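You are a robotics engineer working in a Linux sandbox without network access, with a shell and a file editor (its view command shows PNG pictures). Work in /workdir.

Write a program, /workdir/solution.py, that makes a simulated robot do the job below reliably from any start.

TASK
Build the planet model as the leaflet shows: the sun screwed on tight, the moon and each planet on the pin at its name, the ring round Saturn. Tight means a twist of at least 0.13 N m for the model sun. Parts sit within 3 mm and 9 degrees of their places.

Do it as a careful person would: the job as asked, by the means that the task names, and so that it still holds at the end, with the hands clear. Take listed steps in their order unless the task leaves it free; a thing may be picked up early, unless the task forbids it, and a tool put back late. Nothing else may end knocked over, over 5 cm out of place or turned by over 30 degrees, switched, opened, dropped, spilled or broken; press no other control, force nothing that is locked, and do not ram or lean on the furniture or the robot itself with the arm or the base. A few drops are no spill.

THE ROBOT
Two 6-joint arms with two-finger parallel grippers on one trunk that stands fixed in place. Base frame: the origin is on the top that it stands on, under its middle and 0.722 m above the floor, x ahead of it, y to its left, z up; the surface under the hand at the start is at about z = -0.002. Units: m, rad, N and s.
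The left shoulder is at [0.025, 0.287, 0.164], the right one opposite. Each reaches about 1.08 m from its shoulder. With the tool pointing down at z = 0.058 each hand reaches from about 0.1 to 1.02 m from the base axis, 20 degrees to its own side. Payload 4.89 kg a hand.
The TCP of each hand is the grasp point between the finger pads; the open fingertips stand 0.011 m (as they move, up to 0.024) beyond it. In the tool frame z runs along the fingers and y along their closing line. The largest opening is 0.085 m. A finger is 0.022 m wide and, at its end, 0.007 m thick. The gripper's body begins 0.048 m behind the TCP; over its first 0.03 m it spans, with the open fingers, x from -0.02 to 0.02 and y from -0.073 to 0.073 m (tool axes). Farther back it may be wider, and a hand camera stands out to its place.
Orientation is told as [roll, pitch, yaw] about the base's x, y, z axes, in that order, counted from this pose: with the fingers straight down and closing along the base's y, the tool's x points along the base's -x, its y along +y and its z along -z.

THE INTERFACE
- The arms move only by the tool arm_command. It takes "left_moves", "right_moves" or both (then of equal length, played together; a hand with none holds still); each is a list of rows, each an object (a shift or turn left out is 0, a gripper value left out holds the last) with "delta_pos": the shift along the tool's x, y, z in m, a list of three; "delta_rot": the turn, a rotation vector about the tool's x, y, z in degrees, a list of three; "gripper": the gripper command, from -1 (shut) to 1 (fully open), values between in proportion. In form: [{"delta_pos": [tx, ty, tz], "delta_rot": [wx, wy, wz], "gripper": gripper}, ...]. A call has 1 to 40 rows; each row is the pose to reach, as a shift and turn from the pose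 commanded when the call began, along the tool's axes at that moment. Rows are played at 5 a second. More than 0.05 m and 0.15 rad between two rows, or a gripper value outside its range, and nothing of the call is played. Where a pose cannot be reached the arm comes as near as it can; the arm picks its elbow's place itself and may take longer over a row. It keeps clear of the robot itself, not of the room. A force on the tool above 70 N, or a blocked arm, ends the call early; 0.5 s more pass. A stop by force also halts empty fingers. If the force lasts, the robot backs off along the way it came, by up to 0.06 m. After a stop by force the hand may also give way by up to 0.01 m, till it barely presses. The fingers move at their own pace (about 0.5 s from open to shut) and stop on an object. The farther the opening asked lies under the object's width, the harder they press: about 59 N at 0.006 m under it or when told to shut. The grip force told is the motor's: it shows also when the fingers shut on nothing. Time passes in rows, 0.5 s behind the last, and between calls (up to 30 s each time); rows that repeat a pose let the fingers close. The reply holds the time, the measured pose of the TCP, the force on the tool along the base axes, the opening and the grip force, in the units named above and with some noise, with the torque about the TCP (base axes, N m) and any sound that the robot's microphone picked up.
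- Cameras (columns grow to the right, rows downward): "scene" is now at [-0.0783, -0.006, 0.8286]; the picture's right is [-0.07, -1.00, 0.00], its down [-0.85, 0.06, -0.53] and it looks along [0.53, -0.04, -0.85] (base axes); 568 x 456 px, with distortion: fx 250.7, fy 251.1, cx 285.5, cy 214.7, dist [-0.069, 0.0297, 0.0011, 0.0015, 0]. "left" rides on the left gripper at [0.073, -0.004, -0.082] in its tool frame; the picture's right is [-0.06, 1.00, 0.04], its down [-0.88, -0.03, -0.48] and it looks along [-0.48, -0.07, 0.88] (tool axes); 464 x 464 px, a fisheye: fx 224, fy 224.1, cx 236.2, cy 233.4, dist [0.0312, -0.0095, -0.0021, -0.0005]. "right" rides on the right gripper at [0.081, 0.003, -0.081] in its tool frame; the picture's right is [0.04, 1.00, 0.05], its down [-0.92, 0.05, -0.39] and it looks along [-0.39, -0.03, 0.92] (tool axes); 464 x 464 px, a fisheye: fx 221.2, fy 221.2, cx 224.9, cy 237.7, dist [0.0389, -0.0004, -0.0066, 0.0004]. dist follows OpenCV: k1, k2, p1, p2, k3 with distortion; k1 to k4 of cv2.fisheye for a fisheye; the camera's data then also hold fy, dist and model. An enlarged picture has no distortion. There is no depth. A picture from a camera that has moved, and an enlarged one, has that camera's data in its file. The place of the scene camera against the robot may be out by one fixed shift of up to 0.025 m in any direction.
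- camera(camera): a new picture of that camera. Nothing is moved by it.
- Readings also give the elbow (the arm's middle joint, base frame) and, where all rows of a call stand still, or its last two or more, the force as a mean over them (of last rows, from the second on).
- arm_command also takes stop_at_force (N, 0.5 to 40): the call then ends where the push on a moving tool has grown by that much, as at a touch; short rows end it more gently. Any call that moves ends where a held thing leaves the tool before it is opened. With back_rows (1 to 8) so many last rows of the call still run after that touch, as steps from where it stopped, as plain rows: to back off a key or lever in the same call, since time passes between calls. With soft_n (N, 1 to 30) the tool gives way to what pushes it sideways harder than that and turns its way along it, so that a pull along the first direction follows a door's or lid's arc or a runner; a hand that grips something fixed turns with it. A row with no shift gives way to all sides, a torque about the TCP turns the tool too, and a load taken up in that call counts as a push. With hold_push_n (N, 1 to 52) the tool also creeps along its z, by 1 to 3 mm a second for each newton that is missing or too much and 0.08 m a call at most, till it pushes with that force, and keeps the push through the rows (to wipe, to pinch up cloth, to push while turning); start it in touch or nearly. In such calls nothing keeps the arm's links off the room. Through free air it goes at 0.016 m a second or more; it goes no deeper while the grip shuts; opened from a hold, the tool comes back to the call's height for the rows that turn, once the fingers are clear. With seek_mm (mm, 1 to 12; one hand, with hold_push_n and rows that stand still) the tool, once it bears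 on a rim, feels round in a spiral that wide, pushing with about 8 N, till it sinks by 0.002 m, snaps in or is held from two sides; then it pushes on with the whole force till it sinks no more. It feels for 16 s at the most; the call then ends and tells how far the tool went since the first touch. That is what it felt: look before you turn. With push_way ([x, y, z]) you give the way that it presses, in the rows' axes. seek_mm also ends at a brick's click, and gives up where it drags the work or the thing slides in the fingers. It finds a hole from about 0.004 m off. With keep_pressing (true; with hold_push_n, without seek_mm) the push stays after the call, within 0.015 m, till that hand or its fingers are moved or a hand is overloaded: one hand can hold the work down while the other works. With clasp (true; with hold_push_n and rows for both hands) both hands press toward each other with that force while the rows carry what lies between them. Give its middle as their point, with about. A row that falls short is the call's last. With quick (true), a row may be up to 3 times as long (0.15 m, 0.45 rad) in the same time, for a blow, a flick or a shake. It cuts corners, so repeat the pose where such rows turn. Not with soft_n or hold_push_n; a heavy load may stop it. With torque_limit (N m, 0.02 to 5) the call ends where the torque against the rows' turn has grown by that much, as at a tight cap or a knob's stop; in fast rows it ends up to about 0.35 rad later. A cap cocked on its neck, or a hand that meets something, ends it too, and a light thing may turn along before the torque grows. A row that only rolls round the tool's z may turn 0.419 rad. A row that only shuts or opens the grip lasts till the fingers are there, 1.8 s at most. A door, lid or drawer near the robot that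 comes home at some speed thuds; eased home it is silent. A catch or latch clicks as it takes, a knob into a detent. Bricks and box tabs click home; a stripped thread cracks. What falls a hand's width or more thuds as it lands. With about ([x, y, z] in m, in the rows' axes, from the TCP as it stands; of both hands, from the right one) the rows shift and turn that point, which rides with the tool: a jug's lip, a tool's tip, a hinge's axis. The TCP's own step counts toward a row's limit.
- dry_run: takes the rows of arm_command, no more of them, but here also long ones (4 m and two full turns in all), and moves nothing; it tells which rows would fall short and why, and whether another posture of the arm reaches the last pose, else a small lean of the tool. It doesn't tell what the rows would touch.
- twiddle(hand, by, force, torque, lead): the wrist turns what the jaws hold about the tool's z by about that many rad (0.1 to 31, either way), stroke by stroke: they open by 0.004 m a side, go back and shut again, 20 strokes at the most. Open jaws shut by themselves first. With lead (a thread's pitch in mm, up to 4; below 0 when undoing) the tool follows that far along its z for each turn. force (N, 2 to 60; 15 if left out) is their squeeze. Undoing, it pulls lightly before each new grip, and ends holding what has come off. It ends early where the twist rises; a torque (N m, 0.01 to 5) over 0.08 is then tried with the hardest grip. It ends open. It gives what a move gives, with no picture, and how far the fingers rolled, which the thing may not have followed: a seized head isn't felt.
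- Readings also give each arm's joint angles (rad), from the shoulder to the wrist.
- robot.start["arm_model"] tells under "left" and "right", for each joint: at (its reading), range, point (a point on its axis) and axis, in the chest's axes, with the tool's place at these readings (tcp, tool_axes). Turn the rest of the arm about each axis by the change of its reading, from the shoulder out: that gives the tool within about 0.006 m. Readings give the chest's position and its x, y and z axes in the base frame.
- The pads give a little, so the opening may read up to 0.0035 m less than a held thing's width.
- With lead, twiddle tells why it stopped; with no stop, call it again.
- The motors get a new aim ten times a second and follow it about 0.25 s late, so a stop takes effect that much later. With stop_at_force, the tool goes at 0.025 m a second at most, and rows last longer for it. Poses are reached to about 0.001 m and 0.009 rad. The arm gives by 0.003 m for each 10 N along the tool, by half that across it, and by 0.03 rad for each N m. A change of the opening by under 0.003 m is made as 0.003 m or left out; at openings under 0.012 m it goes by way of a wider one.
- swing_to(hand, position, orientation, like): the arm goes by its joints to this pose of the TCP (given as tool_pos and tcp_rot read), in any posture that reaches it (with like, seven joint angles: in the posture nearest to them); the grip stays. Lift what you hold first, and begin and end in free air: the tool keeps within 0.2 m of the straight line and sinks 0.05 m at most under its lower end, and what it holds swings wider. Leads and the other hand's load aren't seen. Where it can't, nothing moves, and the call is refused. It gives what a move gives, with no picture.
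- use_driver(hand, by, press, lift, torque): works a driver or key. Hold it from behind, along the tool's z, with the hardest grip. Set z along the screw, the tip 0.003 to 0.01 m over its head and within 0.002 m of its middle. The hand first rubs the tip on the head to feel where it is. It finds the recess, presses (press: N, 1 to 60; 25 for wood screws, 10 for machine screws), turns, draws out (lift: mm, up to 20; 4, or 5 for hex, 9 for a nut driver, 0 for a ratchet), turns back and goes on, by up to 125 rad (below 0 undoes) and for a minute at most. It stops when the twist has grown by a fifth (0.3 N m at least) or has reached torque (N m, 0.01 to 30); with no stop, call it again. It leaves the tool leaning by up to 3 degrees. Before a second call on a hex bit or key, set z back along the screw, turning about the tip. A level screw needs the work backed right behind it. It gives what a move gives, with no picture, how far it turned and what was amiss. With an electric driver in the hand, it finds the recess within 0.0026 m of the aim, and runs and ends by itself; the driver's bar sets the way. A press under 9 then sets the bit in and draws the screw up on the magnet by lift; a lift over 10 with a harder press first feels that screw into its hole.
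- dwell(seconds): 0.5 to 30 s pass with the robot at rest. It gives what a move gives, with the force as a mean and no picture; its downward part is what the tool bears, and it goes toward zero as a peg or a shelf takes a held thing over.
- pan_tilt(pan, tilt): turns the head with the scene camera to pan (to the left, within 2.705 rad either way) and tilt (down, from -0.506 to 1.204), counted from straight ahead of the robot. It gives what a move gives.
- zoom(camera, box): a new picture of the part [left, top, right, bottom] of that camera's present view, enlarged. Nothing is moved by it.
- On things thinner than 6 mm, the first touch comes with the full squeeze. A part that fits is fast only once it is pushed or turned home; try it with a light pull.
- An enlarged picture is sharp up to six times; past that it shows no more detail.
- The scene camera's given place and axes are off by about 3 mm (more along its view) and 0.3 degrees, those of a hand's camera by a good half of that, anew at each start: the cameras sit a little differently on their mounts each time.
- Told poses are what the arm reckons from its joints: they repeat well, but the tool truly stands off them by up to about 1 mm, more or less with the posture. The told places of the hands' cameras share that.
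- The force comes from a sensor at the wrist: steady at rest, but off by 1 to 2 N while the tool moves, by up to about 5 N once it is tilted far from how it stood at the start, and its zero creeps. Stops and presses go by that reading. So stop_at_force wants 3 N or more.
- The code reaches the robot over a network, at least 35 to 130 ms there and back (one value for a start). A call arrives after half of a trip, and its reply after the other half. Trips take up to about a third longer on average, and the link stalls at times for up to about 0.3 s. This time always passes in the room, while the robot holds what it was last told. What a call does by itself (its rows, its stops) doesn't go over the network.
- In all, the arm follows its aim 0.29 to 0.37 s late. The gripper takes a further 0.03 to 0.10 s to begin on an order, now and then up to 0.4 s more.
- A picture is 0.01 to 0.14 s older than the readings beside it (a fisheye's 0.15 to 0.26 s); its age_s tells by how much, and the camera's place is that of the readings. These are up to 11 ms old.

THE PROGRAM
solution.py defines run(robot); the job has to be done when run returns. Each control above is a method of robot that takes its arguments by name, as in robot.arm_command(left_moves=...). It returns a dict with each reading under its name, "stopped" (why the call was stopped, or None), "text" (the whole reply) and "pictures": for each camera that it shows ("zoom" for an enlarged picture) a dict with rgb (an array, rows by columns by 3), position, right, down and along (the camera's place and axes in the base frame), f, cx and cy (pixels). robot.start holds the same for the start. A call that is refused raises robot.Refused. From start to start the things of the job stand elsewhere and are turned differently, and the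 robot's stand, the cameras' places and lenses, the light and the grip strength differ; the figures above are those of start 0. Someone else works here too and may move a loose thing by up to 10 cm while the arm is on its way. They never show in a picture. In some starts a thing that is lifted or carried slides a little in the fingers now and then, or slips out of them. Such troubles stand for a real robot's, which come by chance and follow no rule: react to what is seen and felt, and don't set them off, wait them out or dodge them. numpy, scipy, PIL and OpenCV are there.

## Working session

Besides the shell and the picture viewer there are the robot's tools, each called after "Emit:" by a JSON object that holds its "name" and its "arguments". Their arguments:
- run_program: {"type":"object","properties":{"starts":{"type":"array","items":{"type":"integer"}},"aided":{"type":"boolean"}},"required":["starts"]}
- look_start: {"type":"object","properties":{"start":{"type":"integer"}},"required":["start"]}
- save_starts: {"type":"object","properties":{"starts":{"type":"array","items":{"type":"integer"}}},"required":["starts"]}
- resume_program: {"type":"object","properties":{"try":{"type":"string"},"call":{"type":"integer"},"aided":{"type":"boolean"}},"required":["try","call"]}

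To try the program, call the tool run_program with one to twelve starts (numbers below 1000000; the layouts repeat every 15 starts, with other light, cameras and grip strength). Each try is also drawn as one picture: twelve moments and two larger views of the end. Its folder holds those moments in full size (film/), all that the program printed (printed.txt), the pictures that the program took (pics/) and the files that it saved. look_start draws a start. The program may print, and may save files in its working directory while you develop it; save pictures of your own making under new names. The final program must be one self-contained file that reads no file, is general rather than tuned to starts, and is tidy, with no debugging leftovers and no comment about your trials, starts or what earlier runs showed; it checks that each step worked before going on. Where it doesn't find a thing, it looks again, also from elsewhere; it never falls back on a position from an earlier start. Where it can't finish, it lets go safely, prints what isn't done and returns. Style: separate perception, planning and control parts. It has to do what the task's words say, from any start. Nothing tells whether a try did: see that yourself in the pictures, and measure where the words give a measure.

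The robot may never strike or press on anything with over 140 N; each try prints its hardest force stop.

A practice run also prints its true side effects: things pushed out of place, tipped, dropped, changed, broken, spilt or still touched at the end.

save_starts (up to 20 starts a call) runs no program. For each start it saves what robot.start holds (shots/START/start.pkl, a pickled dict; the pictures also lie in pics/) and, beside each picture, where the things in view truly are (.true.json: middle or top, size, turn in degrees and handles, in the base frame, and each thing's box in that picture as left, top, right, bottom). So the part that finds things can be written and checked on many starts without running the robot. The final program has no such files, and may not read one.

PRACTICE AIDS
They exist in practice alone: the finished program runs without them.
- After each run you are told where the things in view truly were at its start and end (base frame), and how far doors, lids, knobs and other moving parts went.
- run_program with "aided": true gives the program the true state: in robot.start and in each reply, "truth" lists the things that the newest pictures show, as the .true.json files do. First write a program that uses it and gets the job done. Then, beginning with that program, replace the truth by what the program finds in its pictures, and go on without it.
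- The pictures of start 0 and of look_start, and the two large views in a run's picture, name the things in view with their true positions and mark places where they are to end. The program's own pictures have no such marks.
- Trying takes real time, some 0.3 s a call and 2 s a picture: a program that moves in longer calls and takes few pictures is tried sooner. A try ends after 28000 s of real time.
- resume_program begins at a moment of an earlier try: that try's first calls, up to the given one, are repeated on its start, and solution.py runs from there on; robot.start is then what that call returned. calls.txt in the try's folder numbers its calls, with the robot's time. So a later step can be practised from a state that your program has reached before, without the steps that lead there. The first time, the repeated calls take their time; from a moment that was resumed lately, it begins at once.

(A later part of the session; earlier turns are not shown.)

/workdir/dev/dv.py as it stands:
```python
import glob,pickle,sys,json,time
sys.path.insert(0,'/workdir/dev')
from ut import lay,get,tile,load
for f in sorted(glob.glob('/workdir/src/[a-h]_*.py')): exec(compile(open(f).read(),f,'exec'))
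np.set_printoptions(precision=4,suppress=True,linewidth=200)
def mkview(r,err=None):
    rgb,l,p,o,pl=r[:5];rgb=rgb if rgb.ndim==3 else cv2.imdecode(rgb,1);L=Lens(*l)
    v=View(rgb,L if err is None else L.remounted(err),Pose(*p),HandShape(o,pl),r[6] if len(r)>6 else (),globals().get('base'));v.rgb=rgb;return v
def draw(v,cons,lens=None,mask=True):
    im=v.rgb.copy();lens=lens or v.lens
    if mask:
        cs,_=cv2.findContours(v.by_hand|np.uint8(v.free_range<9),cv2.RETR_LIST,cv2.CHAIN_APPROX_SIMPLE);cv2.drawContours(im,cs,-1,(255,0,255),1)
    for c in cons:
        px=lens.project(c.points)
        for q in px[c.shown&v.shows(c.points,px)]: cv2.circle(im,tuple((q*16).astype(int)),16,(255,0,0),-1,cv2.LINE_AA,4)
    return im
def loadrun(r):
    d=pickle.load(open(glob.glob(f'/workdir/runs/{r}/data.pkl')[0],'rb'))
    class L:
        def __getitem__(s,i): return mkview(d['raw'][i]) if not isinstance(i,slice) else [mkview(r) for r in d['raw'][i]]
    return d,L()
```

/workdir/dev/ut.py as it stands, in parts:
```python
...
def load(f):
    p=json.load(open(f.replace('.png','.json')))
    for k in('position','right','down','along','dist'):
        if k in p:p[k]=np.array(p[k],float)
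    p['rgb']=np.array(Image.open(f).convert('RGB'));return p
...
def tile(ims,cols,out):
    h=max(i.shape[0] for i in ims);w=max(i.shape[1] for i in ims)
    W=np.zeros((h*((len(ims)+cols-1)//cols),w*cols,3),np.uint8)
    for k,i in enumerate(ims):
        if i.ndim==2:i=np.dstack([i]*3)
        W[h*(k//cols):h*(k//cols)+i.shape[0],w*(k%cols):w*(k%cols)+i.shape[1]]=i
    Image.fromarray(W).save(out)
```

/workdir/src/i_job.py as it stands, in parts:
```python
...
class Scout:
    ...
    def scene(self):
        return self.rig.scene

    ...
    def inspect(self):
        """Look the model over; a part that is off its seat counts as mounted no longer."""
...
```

```bash
cd /workdir; sed -n 745,912p runs/031_start75/log.txt | cut -c1-210 | grep -v " dwell "
```

```text
  > insert the rod of Neptune Pose([313.5, -52.6, 60.4],1.96,6)
    FAULT the rod of Neptune 0 28
    #517 1017.6 arm_c 28 [313.3, -53.0, 110.7] F [-0.2, -0.5, -0.3] w 0.0 T -0.02
    TROUBLE the rod of Neptune is not between the fingers
  TROUBLE the rod of Neptune is not between the fingers
> free_hand the rod of Neptune
  > let_go the rod of Neptune
    #519 1019.8 arm_c 1 [313.2, -52.9, 110.8] F [0.0, -0.5, -0.2] w 22.0 T -0.01
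    #520 1021.3 arm_c 4 [313.1, -52.4, 161.0] F [0.1, -0.5, 0.0] w 22.0 T -0.02
#521 1022.6 arm_c 1 [313.1, -52.4, 160.8] F [0.2, -0.3, -0.2] w 85.3 T -0.04
> inspect
  #522 1026.2 arm_c 14 [418.7, -139.2, 225.0] F [-0.3, -0.4, -0.4] w 85.3 T -0.02
  #525 1034.9 arm_c 34 [418.5, -138.7, 224.3] F [0.1, -0.6, -1.4] w 85.3 T -0.03
  #528 1039.6 arm_c 14 [418.4, -138.8, 224.9] F [0.7, -0.6, -0.6] w 85.3 T 0.0
  = track_base (v117,v118,v119) Base([418.7, -138.7, 24.6],128.90,0.9408) -> Base([418.3, -139.0, 24.6],128.78,0.9408) (0.7s)
  = find_near (v117,v118,v119) sun 0.003 0.002 -> Seen([491.1, -229.5, 64.7],[0.0, 0.0, 1.0],0.93) (0.2s)
  = find_near (v117,v118,v119) Mercury 0.003 0.002 -> Seen([495.9, -167.6, 48.9],[0.0, 0.0, 1.0],0.95) (0.1s)
  = find_near (v117,v118,v119) Venus 0.003 0.002 -> Seen([414.1, -206.5, 52.2],[0.0, 0.0, 1.0],0.94) (0.2s)
  = find_near (v117,v118,v119) Earth 0.003 0.002 -> Seen([453.0, -136.7, 52.6],[0.0, 0.0, 1.0],0.89) (0.1s)
  = find_near (v117,v118,v119) moon 0.003 0.002 -> Seen([463.8, -93.2, 47.0],[0.0, 0.0, 1.0],0.95) (0.2s)
  = find_near (v117,v118,v119) Mars 0.003 0.002 -> Seen([383.8, -163.3, 50.4],[0.0, 0.0, 1.0],0.92) (0.2s)
  = find_near (v117,v118,v119) the rod of Jupiter 0.003 0.002 -> Seen([422.2, -84.1, 71.1],[-0.002, 0.0, 1.0],0.86) (0.5s)
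  = find_near (v117,v118,v119) the rod of Saturn 0.003 0.002 -> Seen([342.3, -112.3, 71.6],[0.001, -0.001, 1.0],0.87) (0.4s)
  = find_near (v117,v118,v119) the rod of Uranus 0.003 0.002 -> Seen([385.9, -31.4, 43.1],[0.008, 0.001, 1.0],0.87) (0.4s)
> advance the rod of Neptune
  > search the rod of Neptune
    > stations [313.7, -54.3, 5.8]
    < stations ([313.7, -54.3, 5.8],[287.4, -101.6, 5.8],[440.6, 27.0, 5.8],[146.0, 66.9, 5.8],[428.8, -270.1, 5.8],[299.2, 195.5, 5.8],[582.0, -141.6, 5.8],[570.2, -438.7, 5.8])
    #531 1047.3 arm_c 14 [313.6, -54.4, 225.8] F [0.6, -0.7, -0.7] w 85.3 T -0.01
    #534 1052.0 arm_c 14 [313.7, -54.4, 225.7] F [0.4, -1.4, -0.4] w 85.3 T 0.01
    #537 1058.6 arm_c 23 [313.8, -54.6, 225.5] F [0.7, -0.5, -1.2] w 85.3 T -0.01
    = find_racked (v120,v121,v122) the rod of Neptune .. -> None (1.1s)
    = find_fallen (v120,v121,v122) the rod of Neptune .. -> Seen([177.3, -101.5, 0.5],[-0.623, 0.782, -0.033],0.64) (34.0s)
    = find_near (v120,v121,v122) the rod of Neptune 0.004 0.004 -> None (0.2s)
    = find_near (v120,v121,v122) the rod of Neptune 0.004 0.004 -> None (0.4s)
    > examine the rod of Neptune Seen([177.3, -101.5, 0.5],[-0.623, 0.782, -0.033],0.64)
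      #540 1093.2 arm_c 14 [167.6, -98.5, 134.9] F [0.8, -0.8, -0.6] w 85.3 T -0.01
      #543 1099.6 arm_c 23 [172.4, -127.1, 232.2] F [-0.4, -0.3, -0.6] w 85.3 T -0.02 left hand out of reach, approached as far as the arm can: row 22 (row 22: the arm would meet the other arm; short by 0.003 m
      #546 1104.2 arm_c 40 [180.0, -126.3, 229.8] F [0.4, -0.5, -0.1] w 85.3 T 0.01 left hand out of reach, approached as far as the arm can: row 13 (row 13: the arm would meet the other arm; short by 0.001 m a
      #547 1105.4 arm_c 25 [180.0, -126.3, 229.8] F [0.4, -0.6, 0.0] w 85.3 T 0.02 left hand out of reach, approached as far as the arm can: row 2 (row 2: the arm would meet the other arm; short by 0.004 m and 
      = find_lie (v123,v124) the rod of Neptune -> None (4.8s)
    #548 1111.3 arm_c 29 [180.0, -126.3, 229.8] F [0.3, -0.9, -0.1] w 85.3 T 0.01 left hand out of reach, approached as far as the arm can: row 2 (row 2: the arm would meet the other arm; short by 0.004 m and 0
    #549 1112.5 arm_c 17 [180.0, -126.3, 229.8] F [0.6, -0.8, -0.3] w 85.3 T 0.03 left hand out of reach, approached as far as the arm can: row 2 (row 2: the arm would meet the other arm; short by 0.007 m and 0
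    #550 1113.6 arm_c 11 [180.0, -126.3, 229.8] F [0.2, -0.7, -0.3] w 85.3 T 0.0 left hand out of reach, approached as far as the arm can: row 2 (row 2: the arm would meet the other arm; short by 0.012 m and 0.
    = find_racked () the rod of Neptune .. -> None (0.0s)
    = find_fallen () the rod of Neptune .. -> None (0.0s)
    = find_near () the rod of Neptune 0.004 0.004 -> None (0.0s)
    = find_near () the rod of Neptune 0.004 0.004 -> None (0.0s)
    #551 1114.9 arm_c 26 [180.0, -126.3, 229.8] F [0.4, -0.9, 0.0] w 85.3 T 0.03 left hand out of reach, approached as far as the arm can: row 2 (row 2: the arm would meet the other arm; short by 0.013 m and 0.
    #552 1116.0 arm_c 15 [180.0, -126.3, 229.8] F [0.5, -0.9, -0.2] w 85.3 T 0.02 left hand out of reach, approached as far as the arm can: row 2 (row 2: the arm would meet the other arm; short by 0.023 m and 0
    #553 1117.2 arm_c 14 [180.0, -126.3, 229.8] F [0.3, -0.8, -0.1] w 85.3 T 0.01 left hand out of reach, approached as far as the arm can: row 2 (row 2: the arm would meet the other arm; short by 0.025 m and 0
    = find_racked () the rod of Neptune .. -> None (0.0s)
    = find_fallen () the rod of Neptune .. -> None (0.0s)
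    = find_near () the rod of Neptune 0.004 0.004 -> None (0.0s)
    = find_near () the rod of Neptune 0.004 0.004 -> None (0.0s)
    #554 1118.4 arm_c 29 [180.1, -125.4, 229.7] F [-0.1, -1.2, -0.7] w 85.3 T -0.01 left hand out of reach, approached as far as the arm can: row 2 (row 2: the arm would meet the other arm; short by 0.006 m and
    #555 1119.6 arm_c 17 [180.2, -125.4, 229.8] F [-0.3, -1.3, -0.8] w 85.3 T -0.01 left hand out of reach, approached as far as the arm can: row 2 (row 2: the arm would meet the other arm; short by 0.013 m and
    #556 1120.7 arm_c 11 [180.2, -125.4, 229.8] F [-0.2, -1.3, -0.5] w 85.3 T -0.01 left hand out of reach, approached as far as the arm can: row 2 (row 2: the arm would meet the other arm; short by 0.022 m and
    = find_racked () the rod of Neptune .. -> None (0.0s)
    = find_fallen () the rod of Neptune .. -> None (0.0s)
    = find_near () the rod of Neptune 0.004 0.004 -> None (0.0s)
    = find_near () the rod of Neptune 0.004 0.004 -> None (0.0s)
    #557 1122.0 arm_c 29 [180.2, -125.4, 229.8] F [-0.2, -1.3, -0.6] w 85.3 T 0.0 left hand out of reach, approached as far as the arm can: row 2 (row 2: the arm would meet the other arm; short by 0.011 m and 0
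    #558 1123.1 arm_c 17 [180.2, -125.4, 229.8] F [-0.1, -1.1, -0.8] w 85.3 T 0.01 left hand out of reach, approached as far as the arm can: row 2 (row 2: the arm would meet the other arm; short by 0.019 m and 
    #559 1124.3 arm_c 12 [180.2, -125.4, 229.8] F [-0.2, -1.1, -0.4] w 85.3 T 0.0 left hand out of reach, approached as far as the arm can: row 2 (row 2: the arm would meet the other arm; short by 0.029 m and 0
    = find_racked () the rod of Neptune .. -> None (0.0s)
    = find_fallen () the rod of Neptune .. -> None (0.0s)
    = find_near () the rod of Neptune 0.004 0.004 -> None (0.0s)
    = find_near () the rod of Neptune 0.004 0.004 -> None (0.0s)
    #560 1125.5 arm_c 24 [180.2, -125.4, 229.8] F [-0.2, -1.1, -0.5] w 85.3 T -0.01 left hand out of reach, approached as far as the arm can: row 2 (row 2: the arm would meet the other arm; short by 0.016 m and
    #561 1126.7 arm_c 13 [180.2, -125.4, 229.8] F [-0.1, -1.0, -0.5] w 85.3 T 0.0 left hand out of reach, approached as far as the arm can: row 2 (row 2: the arm would meet the other arm; short by 0.031 m and 0
    #562 1127.8 arm_c 16 [180.2, -125.4, 229.8] F [0.1, -1.0, -0.6] w 85.3 T 0.0 left hand out of reach, approached as far as the arm can: row 2 (row 2: the arm would meet the other arm; short by 0.024 m and 0.
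    = find_racked () the rod of Neptune .. -> None (0.0s)
    = find_fallen () the rod of Neptune .. -> None (0.0s)
    = find_near () the rod of Neptune 0.004 0.004 -> None (0.0s)
    = find_near () the rod of Neptune 0.004 0.004 -> None (0.0s)
    #563 1129.1 arm_c 27 [180.2, -125.4, 229.8] F [0.0, -1.4, -0.5] w 85.3 T 0.01 left hand out of reach, approached as far as the arm can: row 2 (row 2: the arm would meet the other arm; short by 0.016 m and 0
    #564 1130.2 arm_c 15 [180.2, -125.4, 229.8] F [0.0, -1.1, -0.8] w 85.3 T 0.0 left hand out of reach, approached as far as the arm can: row 2 (row 2: the arm would meet the other arm; short by 0.031 m and 0.
    #565 1131.4 arm_c 14 [180.2, -125.4, 229.8] F [0.0, -1.1, -0.5] w 85.3 T 0.01 left hand out of reach, approached as far as the arm can: row 2 (row 2: the arm would meet the other arm; short by 0.033 m and 0
    = find_racked () the rod of Neptune .. -> None (0.0s)
    = find_fallen () the rod of Neptune .. -> None (0.0s)
    = find_near () the rod of Neptune 0.004 0.004 -> None (0.0s)
    = find_near () the rod of Neptune 0.004 0.004 -> None (0.0s)
    #566 1132.6 arm_c 29 [180.2, -125.4, 229.8] F [-0.5, -1.2, -0.5] w 85.3 T -0.01 left hand out of reach, approached as far as the arm can: row 2 (row 2: the arm would meet the other arm; short by 0.013 m and
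    #567 1133.8 arm_c 17 [180.2, -125.4, 229.8] F [-0.3, -1.2, -0.8] w 85.3 T 0.0 left hand out of reach, approached as far as the arm can: row 2 (row 2: the arm would meet the other arm; short by 0.024 m and 0
    #568 1134.9 arm_c 13 [180.2, -125.4, 229.8] F [0.0, -1.4, -0.6] w 85.3 T 0.0 left hand out of reach, approached as far as the arm can: row 2 (row 2: the arm would meet the other arm; short by 0.033 m and 0.
    = find_racked () the rod of Neptune .. -> None (0.0s)
    = find_fallen () the rod of Neptune .. -> None (0.0s)
    = find_near () the rod of Neptune 0.004 0.004 -> None (0.0s)
    = find_near () the rod of Neptune 0.004 0.004 -> None (0.0s)
    #569 1136.2 arm_c 27 [180.2, -125.4, 229.8] F [0.0, -1.3, -0.7] w 85.3 T 0.0 left hand out of reach, approached as far as the arm can: row 2 (row 2: the arm would meet the other arm; short by 0.018 m and 0.
    #570 1137.3 arm_c 16 [180.2, -125.4, 229.8] F [0.0, -0.8, -0.6] w 85.3 T 0.0 left hand out of reach, approached as far as the arm can: row 2 (row 2: the arm would meet the other arm; short by 0.032 m and 0.
    #571 1138.5 arm_c 15 [180.2, -125.4, 229.8] F [-0.1, -1.1, -0.6] w 85.3 T 0.0 left hand out of reach, approached as far as the arm can: row 2 (row 2: the arm would meet the other arm; short by 0.035 m and 0
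    = find_racked () the rod of Neptune .. -> None (0.0s)
    = find_fallen () the rod of Neptune .. -> None (0.0s)
    = find_near () the rod of Neptune 0.004 0.004 -> None (0.0s)
    = find_near () the rod of Neptune 0.004 0.004 -> None (0.0s)
    #572 1139.5 arm_c 34 [180.3, -125.6, 230.8] F [0.3, -0.7, -0.5] w 85.3 T 0.01 left hand out of reach, approached as far as the arm can: row 1 (row 1: the arm would meet the other arm; short by 0.017 m and 0
    #573 1140.5 arm_c 22 [180.3, -125.6, 230.7] F [0.3, -1.0, -0.6] w 85.3 T 0.01 left hand out of reach, approached as far as the arm can: row 1 (row 1: the arm would meet the other arm; short by 0.018 m and 0
    #574 1141.4 arm_c 13 [180.3, -125.6, 230.8] F [0.5, -0.9, -0.7] w 85.3 T 0.02 left hand out of reach, approached as far as the arm can: row 1 (row 1: the arm would meet the other arm; short by 0.018 m and 0
    = find_racked () the rod of Neptune .. -> None (0.0s)
    = find_fallen () the rod of Neptune .. -> None (0.0s)
    = find_near () the rod of Neptune 0.004 0.004 -> None (0.0s)
    = find_near () the rod of Neptune 0.004 0.004 -> None (0.0s)
    #575 1142.5 arm_c 26 [180.3, -125.6, 230.8] F [0.3, -0.5, -0.6] w 85.3 T 0.01 left hand out of reach, approached as far as the arm can: row 1 (row 1: the arm would meet the other arm; short by 0.017 m and 0
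    #576 1143.5 arm_c 20 [180.3, -125.6, 230.8] F [0.6, -0.5, -0.8] w 85.3 T 0.01 left hand out of reach, approached as far as the arm can: row 1 (row 1: the arm would meet the other arm; short by 0.017 m and 0
    #577 1144.4 arm_c 20 [180.3, -125.6, 230.8] F [0.2, -0.6, -0.6] w 85.3 T 0.0 left hand out of reach, approached as far as the arm can: row 1 (row 1: the arm would meet the other arm; short by 0.017 m and 0.
    = find_racked () the rod of Neptune .. -> None (0.0s)
    = find_fallen () the rod of Neptune .. -> None (0.0s)
    = find_near () the rod of Neptune 0.004 0.004 -> None (0.0s)
    = find_near () the rod of Neptune 0.004 0.004 -> None (0.0s)
    #578 1145.4 arm_c 24 [180.3, -125.6, 230.8] F [0.4, -0.7, -0.6] w 85.3 T 0.01 left hand out of reach, approached as far as the arm can: row 1 (row 1: the arm would meet the other arm; short by 0.017 m and 0
    #579 1146.4 arm_c 21 [180.3, -125.6, 230.8] F [0.3, -0.6, -0.5] w 85.3 T 0.0 left hand out of reach, approached as far as the arm can: row 1 (row 1: the arm would meet the other arm; short by 0.017 m and 0.
    #580 1147.4 arm_c 22 [180.3, -125.6, 230.8] F [0.3, -0.8, -0.7] w 85.3 T 0.02 left hand out of reach, approached as far as the arm can: row 1 (row 1: the arm would meet the other arm; short by 0.017 m and 0
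    = find_racked () the rod of Neptune .. -> None (0.0s)
    = find_fallen () the rod of Neptune .. -> None (0.0s)
    = find_near () the rod of Neptune 0.004 0.004 -> None (0.0s)
    = find_near () the rod of Neptune 0.004 0.004 -> None (0.0s)
    #581 1148.4 arm_c 28 [180.3, -125.6, 230.8] F [0.3, -0.5, -0.4] w 85.3 T -0.01 left hand out of reach, approached as far as the arm can: row 1 (row 1: the arm would meet the other arm; short by 0.017 m and 
    #582 1149.4 arm_c 22 [180.3, -125.6, 230.8] F [0.3, -0.8, -0.7] w 85.3 T 0.0 left hand out of reach, approached as far as the arm can: row 1 (row 1: the arm would meet the other arm; short by 0.017 m and 0.
    #583 1150.4 arm_c 22 [180.3, -125.6, 230.8] F [0.3, -0.7, -0.6] w 85.3 T 0.0 left hand out of reach, approached as far as the arm can: row 1 (row 1: the arm would meet the other arm; short by 0.017 m and 0.
    = find_racked () the rod of Neptune .. -> None (0.0s)
    = find_fallen () the rod of Neptune .. -> None (0.0s)
    = find_near () the rod of Neptune 0.004 0.004 -> None (0.0s)
    = find_near () the rod of Neptune 0.004 0.004 -> None (0.0s)
    TROUBLE the rod of Neptune is nowhere to be seen
  TROUBLE the rod of Neptune is nowhere to be seen
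> advance Jupiter
  > grip Jupiter
    = grasp  Jupiter -> Pose([314.8, 113.5, 44.2],-1.44,0) (0.4s)
    #584 1152.0 arm_c 17 [180.3, -125.6, 230.8] F [0.3, -0.8, -0.7] w 85.3 T 0.01 left hand out of reach, approached as far as the arm can: row 2 (row 2: the arm would meet the other arm; short by 0.028 m and 0
    TROUBLE the arm did not get to its goal (None)
  TROUBLE the arm did not get to its goal (None)
> free_hand Jupiter
  > let_go Jupiter
    #586 1154.3 arm_c 1 [180.3, -125.6, 230.8] F [0.7, -0.5, -0.5] w 55.1 T 0.01
    #587 1155.2 arm_c 4 [180.3, -125.6, 230.8] F [0.4, -0.8, -0.7] w 55.1 T 0.01 left hand out of reach, approached as far as the arm can: row 1 (row 1: the arm would meet the other arm; short by 0.012 m and 0.
#588 1156.5 arm_c 1 [180.3, -125.6, 230.7] F [0.2, -0.6, -0.5] w 85.3 T -0.01
> inspect
  #589 1157.7 arm_c 12 [180.3, -125.6, 230.7] F [0.3, -0.8, -0.6] w 85.3 T 0.01 left hand out of reach, approached as far as the arm can: row 2 (row 2: the arm would meet the other arm; short by 0.024 m and 0.1
  #590 1158.8 arm_c 28 [180.3, -125.6, 230.7] F [0.3, -0.9, -0.6] w 85.3 T 0.01 left hand out of reach, approached as far as the arm can: row 2 (row 2: the arm would meet the other arm; short by 0.009 m and 0.1
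  #591 1160.0 arm_c 16 [180.3, -125.6, 230.7] F [0.5, -0.8, -0.7] w 85.3 T 0.02 left hand out of reach, approached as far as the arm can: row 2 (row 2: the arm would meet the other arm; short by 0.017 m and 0.1
  = track_base () Base([418.3, -139.0, 24.6],128.78,0.9408) -> None (0.0s)
  > find_base
    #592 1161.1 arm_c 18 [180.3, -125.6, 230.7] F [0.3, -0.6, -0.8] w 85.3 T 0.0 left hand out of reach, approached as far as the arm can: row 2 (row 2: the arm would meet the other arm; short by 0.019 m and 0.
    = spot_base () [450.0, -50.0, 0.0] -> Base([-50.0, -550.0, 20.0],0.00,0.9700) (0.2s)
    #593 1162.3 arm_c 27 [180.3, -125.6, 230.7] F [0.3, -0.7, -0.3] w 85.3 T 0.0 left hand out of reach, approached as far as the arm can: row 1 (row 1: the arm would meet the other arm; short by 0.02 m and 0.0
    = recognise_base () Base([-50.0, -550.0, 20.0],0.00,0.9700) -> None (0.0s)
    #594 1163.3 arm_c 20 [180.3, -125.6, 230.7] F [0.4, -0.5, -0.4] w 85.3 T 0.01 left hand out of reach, approached as far as the arm can: row 1 (row 1: the arm would meet the other arm; short by 0.017 m and 0
    = spot_base () [550.0, 200.0, 0.0] -> Base([50.0, -300.0, 20.0],0.00,0.9700) (0.2s)
    #595 1164.5 arm_c 26 [180.3, -125.6, 230.7] F [0.5, -0.5, -0.5] w 85.3 T 0.0 left hand out of reach, approached as far as the arm can: row 1 (row 1: the arm would meet the other arm; short by 0.019 m and 0.
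    = recognise_base () Base([50.0, -300.0, 20.0],0.00,0.9700) -> None (0.0s)
    #596 1165.6 arm_c 15 [180.3, -125.6, 230.7] F [0.1, -0.7, -0.6] w 85.3 T 0.0 left hand out of reach, approached as far as the arm can: row 2 (row 2: the arm would meet the other arm; short by 0.034 m and 0.
    = spot_base () [650.0, -200.0, 0.0] -> Base([150.0, -700.0, 20.0],0.00,0.9700) (0.2s)
    #597 1166.8 arm_c 26 [180.3, -125.6, 230.7] F [0.2, -0.5, -0.7] w 85.3 T 0.01 left hand out of reach, approached as far as the arm can: row 1 (row 1: the arm would meet the other arm; short by 0.019 m and 0
    = recognise_base () Base([150.0, -700.0, 20.0],0.00,0.9700) -> None (0.0s)
    TROUBLE the base of the model is nowhere to be seen
  TROUBLE the base of the model is nowhere to be seen
```

View /workdir/runs/031_start75/film.png

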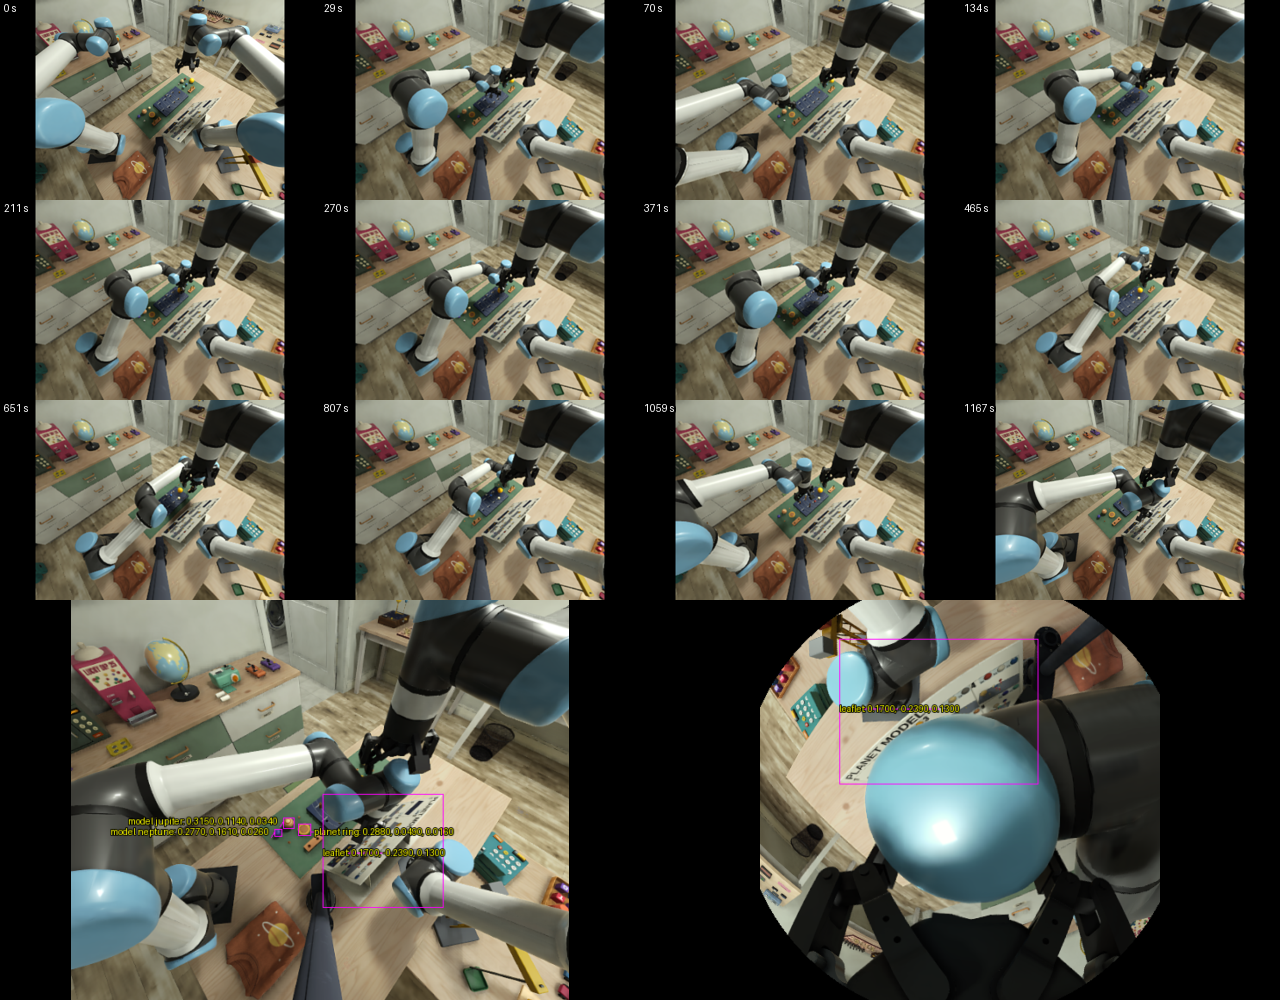

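```bash
cd /workdir; grep -n "out of reach" runs/031_start77/log.txt | sed -E 's/F \[.*T -?[0-9.]+//; s/left hand out of reach, approached as far as the arm can//' | cut -c1-230 | head -30; sed -n '1331,1348p;1395,1441p' runs/031_start77/log.txt | cut -c1-200 | grep -v " dwell "; python3 - <<'E'
import json,glob
for s in range(15):
    d=json.load(open(glob.glob(f'shots/{s}/pics/*scene.true.json')[0]))
    th=d if isinstance(d,list) else d.get('things',d)
    print(s,[(t['name'][:14],t['centre'],t.get('size'),t.get('yaw')) for t in th if 'leaf' in t['name']])
print([(t['name'],t['centre'],t.get('size')) for t in th if 'model' not in t['name']])
E
```

```text
1604:    #1053 2282.1 arm_c 40 [334.7, -219.7, 298.5]  : row 39 (row 39: the arm would meet the other arm; short by 0.014 m and 0.105 rad)
1605:    #1054 2283.2 arm_c 7 [334.7, -219.8, 299.2]  : row 2 (row 2: the arm would meet the other arm; short by 0.029 m and 0.105 rad)
1606:    #1055 2284.3 arm_c 26 [334.7, -219.8, 299.2]  : row 2 (row 2: the arm would meet the other arm; short by 0.006 m and 0.122 rad)
2255:    #1498 3350.5 arm_c 25 [328.4, -335.3, 298.8]  : row 3 (row 3: the arm would meet the other arm; short by 0.03 m and 0.122 rad)
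2256:    #1499 3351.6 arm_c 22 [328.4, -335.2, 299.0]  : row 2 (row 2: the arm would meet the other arm; short by 0.034 m and 0.07 rad)
2257:    #1500 3352.8 arm_c 22 [328.4, -335.2, 299.0]  : row 2 (row 2: the arm would meet the other arm; short by 0.034 m and 0.07 rad)
2262:    #1501 3353.9 arm_c 26 [328.4, -335.2, 299.0]  : row 2 (row 2: the arm would meet the other arm; short by 0.034 m and 0.087 rad)
2263:    #1502 3355.1 arm_c 26 [328.4, -335.2, 299.0]  : row 2 (row 2: the arm would meet the other arm; short by 0.034 m and 0.035 rad)
2264:    #1503 3356.2 arm_c 26 [328.4, -335.2, 299.0]  : row 2 (row 2: the arm would meet the other arm; short by 0.034 m and 0.07 rad)
2273:  #1505 3358.2 arm_c 11 [328.4, -335.2, 299.0]  : row 2 (row 2: the arm would meet the other arm; short by 0.031 m and 0.07 rad)
2274:  #1506 3359.3 arm_c 32 [328.4, -335.2, 299.0]  : row 2 (row 2: the arm would meet the other arm; short by 0.009 m and 0.122 rad)
2275:  #1507 3360.4 arm_c 21 [328.4, -335.2, 299.0]  : row 2 (row 2: the arm would meet the other arm; short by 0.015 m and 0.122 rad)
2278:    #1508 3361.5 arm_c 20 [328.4, -335.2, 299.0]  : row 2 (row 2: the arm would meet the other arm; short by 0.017 m and 0.122 rad)
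2280:    #1509 3362.8 arm_c 27 [328.4, -335.2, 299.0]  : row 2 (row 2: the arm would meet the other arm; short by 0.016 m and 0.122 rad)
2282:    #1510 3363.9 arm_c 19 [328.4, -335.2, 299.0]  : row 2 (row 2: the arm would meet the other arm; short by 0.034 m and 0.052 rad)
2284:    #1511 3365.2 arm_c 26 [328.4, -335.2, 299.0]  : row 2 (row 2: the arm would meet the other arm; short by 0.012 m and 0.122 rad)
2286:    #1512 3366.3 arm_c 12 [329.3, -334.1, 298.9]  : row 2 (row 2: the arm would meet the other arm; short by 0.032 m and 0.07 rad)
2288:    #1513 3367.5 arm_c 26 [329.2, -334.1, 298.9]  : row 2 (row 2: the arm would meet the other arm; short by 0.01 m and 0.122 rad)
> advance Neptune
  > grip Neptune
    = grasp  Neptune -> Pose([344.5, 164.2, 38.2],-1.44,0) (0.2s)
    #846 1831.7 arm_c 32 [345.2, 164.8, 87.7] F [0.8, -1.5, 1.0] w 42.0 T 0.02
    #847 1832.5 arm_c 1 [345.3, 164.7, 88.0] F [0.2, -0.8, 1.1] w 42.0 T 0.02
    > sight_part Neptune
      = find_near (v207) Neptune 0.008 0 -> Seen([344.8, 163.8, 24.5],[0.0, 0.0, 1.0],0.92) (0.1s)
    < sight_part [0.3, -0.4, 0.0]
    #850 1836.5 arm_c 11 stop=7.0 [344.6, 163.5, 38.0] F [0.3, -0.6, 0.6] w 42.0 T 0.0
    #851 1838.4 arm_c 1 [344.6, 163.4, 38.1] F [0.2, -0.7, 0.9] w 28.7 T 0.03
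       HELD model neptune [0.5, 0.5, 13.1] 0
  #852 1840.0 arm_c 5 [344.5, 163.6, 56.4] F [0.4, -0.6, -0.1] w 28.7 T 0.0
  > insert Neptune Pose([378.8, -60.5, 83.2],-1.45,0)
    #853 1842.0 arm_c 16 [355.7, 90.1, 116.3] F [0.8, -1.2, 0.1] w 0.0 T 0.02 stopped in row 8 (left hand): the held thing left the tool; the commanded pose is now the measured one
       TRUTH model neptune [0.349, 0.135, 0.018] tilt 2 yaw -91.0 [0.004, 0.033]
    TROUBLE the arm did not get to its goal (stopped in row 8 (left hand): the held thing left the tool; the commanded pose is now the measured one)
  TROUBLE the arm did not get to its goal (stopped in row 8 (left hand): the held thing left the tool; the commanded pose is now the measured one)
      #883 1902.3 arm_c 3 [370.6, 134.0, 78.3] F [0.7, -0.6, -0.5] w 85.3 T -0.04
      #886 1907.9 arm_c 19 [348.6, 157.9, 78.5] F [1.1, -1.2, -0.2] w 85.3 T -0.09
      = find_lie (v214,v215,v216,v217) Neptune -> None (0.1s)
    #889 1913.0 arm_c 16 [383.1, 186.5, 224.8] F [0.6, -1.2, -1.2] w 85.3 T 0.0
    #892 1917.6 arm_c 14 [383.0, 186.8, 224.3] F [1.0, -0.8, -0.2] w 85.3 T 0.0
    #895 1924.0 arm_c 23 [382.9, 186.8, 223.5] F [1.2, -1.3, 0.5] w 85.3 T 0.0
    = find_racked (v218,v219,v220) Neptune .. -> None (0.3s)
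    = find_fallen (v218,v219,v220) Neptune .. -> Seen([446.6, 133.0, 18.7],[0.0, 0.0, 1.0],0.93) (0.3s)
    = find_near (v218,v219,v220) Neptune 0.004 0.004 -> None (0.1s)
    = find_near (v218,v219,v220) Neptune 0.004 0.004 -> None (0.0s)
    > examine Neptune Seen([446.6, 133.0, 18.7],[0.0, 0.0, 1.0],0.93)
      #898 1929.0 arm_c 13 [423.5, 131.4, 78.7] F [0.9, -1.4, 0.1] w 85.3 T 0.09
      #901 1934.6 arm_c 19 [450.0, 111.6, 78.6] F [0.3, -0.9, -0.4] w 85.3 T 0.02
      #904 1944.6 arm_c 40 [465.8, 131.1, 146.0] F [1.5, -0.6, 0.4] w 85.3 T -0.02
      #905 1946.4 arm_c 6 [468.7, 134.0, 140.6] F [1.2, -0.6, 0.6] w 85.3 T -0.03
      #908 1952.6 arm_c 22 [444.9, 154.3, 78.4] F [0.5, -0.6, 1.0] w 85.3 T -0.03
      = find_lie (v221,v222,v223,v224) Neptune -> Seen([446.3, 133.0, 19.0],[0.909, 0.263, -0.322],0.91) (0.6s)
    < examine True
  > grip Neptune
    = grasp  Neptune -> Pose([453.9, 126.4, 34.4],-0.50,49) (5.2s)
    #911 1964.2 arm_c 19 [454.6, 126.2, 84.9] F [1.0, -1.0, 0.4] w 85.3 T 0.01
    #912 1965.2 arm_c 1 [454.5, 126.1, 84.7] F [0.7, -1.0, 0.5] w 41.2 T -0.01
    > sight_part Neptune
      = find_near (v225) Neptune 0.008 0 -> Seen([446.7, 133.1, 19.0],[0.909, 0.263, -0.322],0.91) (0.1s)
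    < sight_part [0.4, 0.0, 0.0]
    #915 1969.2 arm_c 11 stop=7.0 [453.5, 126.5, 34.3] F [0.6, -0.9, 0.3] w 40.9 T -0.01
    #916 1970.1 arm_c 1 [454.7, 127.5, 34.5] F [1.4, -0.9, -0.6] w 41.2 T 0.04
    #917 1970.9 arm_c 1 [453.8, 125.3, 34.5] F [1.5, -0.7, -0.5] w 41.2 T 0.05
    #918 1971.8 arm_c 1 [454.4, 127.1, 34.1] F [1.3, -0.8, -0.3] w 41.2 T 0.04
    #919 1972.8 arm_c 1 [454.5, 127.1, 34.2] F [1.8, -1.1, -0.2] w 29.3 T 0.07
       HELD model neptune [-4.8, 0.2, 17.6] 109
  #920 1974.4 arm_c 5 [454.3, 127.1, 52.3] F [0.6, -1.1, -0.1] w 29.3 T -0.03
  > sight_underside
    #921 1978.2 arm_c 33 [462.8, 92.7, 256.3] F [2.2, -0.1, -0.9] w 0.0 T 0.03 heard: thud stopped in row 16 (left hand): the held thing left the tool; the commanded pose is now the measured one
       TRUTH model neptune [0.496, 0.142, 0.018] tilt 91 yaw 0.0 [-0.002, 0.037]
    TROUBLE the arm did not get to its goal (stopped in row 16 (left hand): the held thing left the tool; the commanded pose is now the measured one)
  TROUBLE the arm did not get to its goal (stopped in row 16 (left hand): the held thing left the tool; the commanded pose is now the measured one)
0 []
1 [('leaflet', [0.29, -0.386, 0.123], [0.42, 0.193, 0.265], 133.0)]
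2 [('leaflet', [0.271, -0.337, 0.128], [0.42, 0.193, 0.265], 137.0)]
3 [('leaflet', [0.18, -0.216, 0.128], [0.42, 0.193, 0.265], 137.0)]
4 [('leaflet', [0.269, -0.292, 0.128], [0.42, 0.193, 0.265], 135.0)]
5 [('leaflet', [0.225, -0.318, 0.124], [0.42, 0.193, 0.265], 118.0)]
6 [('leaflet', [0.239, -0.267, 0.13], [0.42, 0.193, 0.265], 140.0)]
7 [('leaflet', [0.249, -0.343, 0.123], [0.42, 0.193, 0.265], 125.0)]
8 [('leaflet', [0.269, -0.338, 0.125], [0.42, 0.193, 0.265], 134.0)]
9 [('leaflet', [0.2, -0.256, 0.131], [0.42, 0.193, 0.265], 139.0)]
10 []
11 [('leaflet', [0.225, -0.286, 0.127], [0.42, 0.193, 0.265], 119.0)]
12 []
13 []
14 [('leaflet', [0.23, -0.314, 0.123], [0.42, 0.193, 0.265], 124.0)]
[('long rod', [0.534, -0.326, 0.042], [0.012, 0.011, 0.081]), ('long rod', [0.238, 0.006, 0.042], [0.012, 0.011, 0.081]), ('planet ring', [0.291, 0.064, 0.008], [0.056, 0.055, 0.004]), ('short rod', [0.206, 0.042, 0.029], [0.012, 0.011, 0.055]), ('short rod', [0.566, -0.362, 0.029], [0.012, 0.011, 0.055]), ('leaflet', [0.23, -0.314, 0.123], [0.42, 0.193, 0.265])]
```

```bash
cd /workdir; cat dev/pl.py; sed -n '857,886p' runs/031_start77/log.txt | grep -v "^ *#" | cut -c1-200; grep -n "find_lie" runs/031_start77/log.txt | grep Saturn | cut -c1-150; grep -n "find_lie\|TRUTH long" runs/031_start83/log.txt | head -12 | cut -c1-170
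```

```text
exec(open('/workdir/dev/dv.py').read())
st=pickle.load(open('/workdir/shots/0/start.pkl','rb'));reach=Reach(st)
def scene_of(s,shift=np.zeros(3)):
    t=get(s,'planet model base');k=t['size'][0]/0.33
    b=Base(np.array([*t['centre'][:2],t['foot_top_z'][0]+0.02*k])+shift,np.radians(t['yaw']),k*BASE_SIZE)
    sc=Scene(b,Slab(b.to_room([0,-0.025*k,-0.02*k]),b.yaw,k*BOARD_SIZE),kit_parts(k));L=lay(s)
    for p in sc.parts:
        n='planet ring' if 'ring' in p.name else ('long rod' if p.form.foot>0.05 else 'short rod') if 'rod' in p.name else 'model '+p.name.lower()
        t=[t for t in L if t['name']==n][0];L.remove(t);spot=np.array([*t['centre'][:2],sc.board.centre[2]])+shift
        p.centre=spot+(p.form.rack+p.form.foot)*UP;sc.racks[p]=p.form.rack_bulk(spot,heading(b.yaw))
    return sc
if __name__=='__main__':
  for s in map(int,sys.argv[1:]):
    sc=scene_of(s);pl=Planner(reach,sc,np.array([0.08,0,-0.082]));out=[];t0=time.time()
    for p in sc.parts:
        try:
            g=pl.grasp(p);h=Hold.of(g,p);r=pl._clearance(g,h,sc.obstacles(p,p.centre),0)
            q=pl.setting(h,g,sc.seat(p));r2=pl._clearance(q,h,sc.obstacles(p,sc.seat(p)),0) if q else -1
            out.append(f"{p.name.replace('the rod of ','r').replace('the ','')[:3]} {np.degrees(g.lean@np.cross(UP,heading(g.yaw))):.0f}:{r*1000:.0f}/{r2*1000:.0f}"+(f"x{h.centre[0]/MM:.0f}" if abs(h.centre[0])>MM else "")+(f"d{(fingertip_reach(p.form.width)-h.centre[2])/MM:.0f}" if fingertip_reach(p.form.width)-h.centre[2]<9*MM else ""))
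        except Trouble as e: out.append(str(e).upper())
        p.centre=sc.seat(p);p.mounted=True
    print(s,' '.join(out),round(time.time()-t0,1))
> advance Saturn
  > search Saturn
    > stations [409.5, -120.3, 4.3]
    < stations ([409.5, -120.3, 4.3],[360.6, -109.4, 4.3],[518.2, 13.7, 4.3],[496.1, -282.8, 4.3],[653.7, -159.6, 4.3],[225.2, 63.9, 4.3],[382.8, 187.1, 4.3],[631.5, -456.1, 4.3])
    = find_racked (v122,v123,v124) Saturn .. -> None (1.5s)
    = find_fallen (v122,v123,v124) Saturn .. -> Seen([494.5, -140.6, 45.7],[0.0, 0.0, 1.0],0.73) (0.6s)
    = find_near (v122,v123,v124) Saturn 0.004 0.004 -> None (0.3s)
    = find_near (v122,v123,v124) Saturn 0.004 0.004 -> None (0.0s)
    > examine Saturn Seen([494.5, -140.6, 45.7],[0.0, 0.0, 1.0],0.73)
      = find_lie (v125,v126,v127,v128) Saturn -> Seen([493.9, -139.8, 41.9],[-0.616, 0.27, 0.74],0.90) (13.9s)
    < examine True
  > grip Saturn
      TROUBLE the hand cannot get at Saturn
    TROUBLE the hand cannot get at Saturn
  TROUBLE the hand cannot get at Saturn
881:      = find_lie (v125,v126,v127,v128) Saturn -> Seen([493.9, -139.8, 41.9],[-0.616, 0.27, 0.74],0.90) (13.9s)
935:      = find_lie (v135,v136,v137,v138) Saturn -> Seen([493.9, -139.8, 41.9],[-0.61, 0.274, 0.743],0.94) (13.0s)
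989:      = find_lie (v145,v146,v147,v148) Saturn -> Seen([494.0, -139.8, 41.9],[-0.591, 0.289, 0.753],0.87) (12.9s)
1043:      = find_lie (v155,v156,v157,v158) Saturn -> Seen([494.0, -139.9, 42.0],[-0.614, 0.274, 0.74],0.92) (13.5s)
1097:      = find_lie (v165,v166,v167,v168) Saturn -> Seen([493.9, -139.6, 41.8],[-0.614, 0.27, 0.741],0.89) (13.1s)
1151:      = find_lie (v175,v176,v177,v178) Saturn -> Seen([493.9, -139.8, 42.0],[-0.609, 0.276, 0.744],0.92) (11.7s)
1205:      = find_lie (v185,v186,v187,v188) Saturn -> Seen([493.9, -139.9, 41.9],[-0.591, 0.29, 0.753],0.92) (14.6s)
1259:      = find_lie (v195,v196,v197,v198) Saturn -> Seen([493.8, -139.8, 41.8],[-0.586, 0.297, 0.754],0.91) (13.9s)
1656:      = find_lie (v274,v275,v276,v277) Saturn -> Seen([493.8, -139.7, 42.0],[-0.611, 0.27, 0.744],0.93) (12.1s)
1710:      = find_lie (v284,v285,v286,v287) Saturn -> Seen([494.2, -139.7, 41.7],[-0.596, 0.29, 0.749],0.85) (12.7s)
1764:      = find_lie (v294,v295,v296,v297) Saturn -> Seen([494.0, -139.9, 42.0],[-0.614, 0.273, 0.74],0.95) (11.7s)
1818:      = find_lie (v304,v305,v306,v307) Saturn -> Seen([493.8, -139.9, 42.1],[-0.608, 0.275, 0.745],0.93) (11.4s)
1872:      = find_lie (v314,v315,v316,v317) Saturn -> Seen([493.9, -139.8, 42.1],[-0.801, -0.585, 0.13],0.58) (11.6s)
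1932:      = find_lie (v325,v326,v327,v328) Saturn -> Seen([493.9, -139.7, 41.9],[-0.608, 0.278, 0.743],0.91) (11.7s)
1986:      = find_lie (v335,v336,v337,v338) Saturn -> Seen([493.9, -139.8, 41.8],[-0.807, -0.578, 0.121],0.56) (12.3s)
2046:      = find_lie (v346,v347,v348,v349) Saturn -> Seen([493.9, -139.7, 41.9],[-0.609, 0.273, 0.744],0.92) (12.1s)
2100:      = find_lie (v356,v357,v358,v359) Saturn -> Seen([493.9, -140.0, 42.0],[-0.615, 0.282, 0.737],0.92) (12.6s)
1:   TRUTH long rod [0.219, 0.059, 0.045] tilt 0 yaw 100.0 [0.004, 0.086]
142:      = find_lie (v30,v31,v32,v33) sun -> Seen([631.0, -352.8, 26.0],[0.0, 0.0, 1.0],0.97) (0.4s)
192:      = find_lie (v41,v42,v43,v44) sun -> Seen([694.8, -342.3, 27.0],[0.504, 0.083, -0.86],0.95) (1.2s)
584:         TRUTH long rod [0.443, -0.046, 0.096] tilt 0 yaw -76.0 [0.056, 0.137]
596:       TRUTH long rod [0.444, -0.047, 0.047] tilt 0 yaw -76.0 [0.006, 0.088]
622:       TRUTH long rod [0.378, -0.11, 0.026] tilt 90 yaw 23.0 [0.019, 0.034]
670:      = find_lie (v92,v93,v94,v95) the rod of Saturn -> Seen([386.6, -131.2, 26.8],[0.392, -0.92, 0.002],0.89) (8.4s)
721:      = find_lie (v102,v103,v104,v105) the rod of Saturn -> Seen([386.5, -131.1, 26.8],[0.392, -0.92, 0.004],0.88) (8.2s)
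772:      = find_lie (v112,v113,v114,v115) the rod of Saturn -> Seen([386.5, -131.1, 26.7],[0.393, -0.92, 0.004],0.88) (8.5s)
823:      = find_lie (v122,v123,v124,v125) the rod of Saturn -> Seen([386.6, -131.2, 26.9],[0.391, -0.92, 0.003],0.90) (8.5s)
874:      = find_lie (v132,v133,v134,v135) the rod of Saturn -> Seen([386.5, -131.1, 26.7],[0.388, -0.921, 0.007],0.89) (8.0s)
925:      = find_lie (v142,v143,v144,v145) the rod of Saturn -> Seen([386.6, -131.2, 26.8],[0.392, -0.92, 0.002],0.88) (9.0s)
```

```bash
cd /workdir; cat > /tmp/a.py <<'E'
exec(open('/workdir/dev/dv.py').read())
d,V=loadrun('031_start77');d2,W=loadrun('031_start83')
import inspect;print(inspect.getsource(tile))
tile([V[i].rgb for i in (122,125,126,127)]+[W[i].rgb for i in (89,92,93,94)],'/tmp/t.png')
E
python3 /tmp/a.py
```

```text
def tile(ims,cols,out):
    h=max(i.shape[0] for i in ims);w=max(i.shape[1] for i in ims)
    W=np.zeros((h*((len(ims)+cols-1)//cols),w*cols,3),np.uint8)
    for k,i in enumerate(ims):
        if i.ndim==2:i=np.dstack([i]*3)
        W[h*(k//cols):h*(k//cols)+i.shape[0],w*(k%cols):w*(k%cols)+i.shape[1]]=i
    Image.fromarray(W).save(out)
Traceback (most recent call last):
  File "/tmp/a.py", line 4, in <module>
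    tile([V[i].rgb for i in (122,125,126,127)]+[W[i].rgb for i in (89,92,93,94)],'/tmp/t.png')
    ~~~~^^^^^^^^^^^^^^^^^^^^^^^^^^^^^^^^^^^^^^^^^^^^^^^^^^^^^^^^^^^^^^^^^^^^^^^^^^^^^^^^^^^^^^
TypeError: tile() missing 1 required positional argument: 'out'
```

```bash
cd /workdir; sed -i "s|,'/tmp/t.png')|,4,'/tmp/t.png')|; /inspect/d" /tmp/a.py; python3 /tmp/a.py
```

```text
(no output)
```

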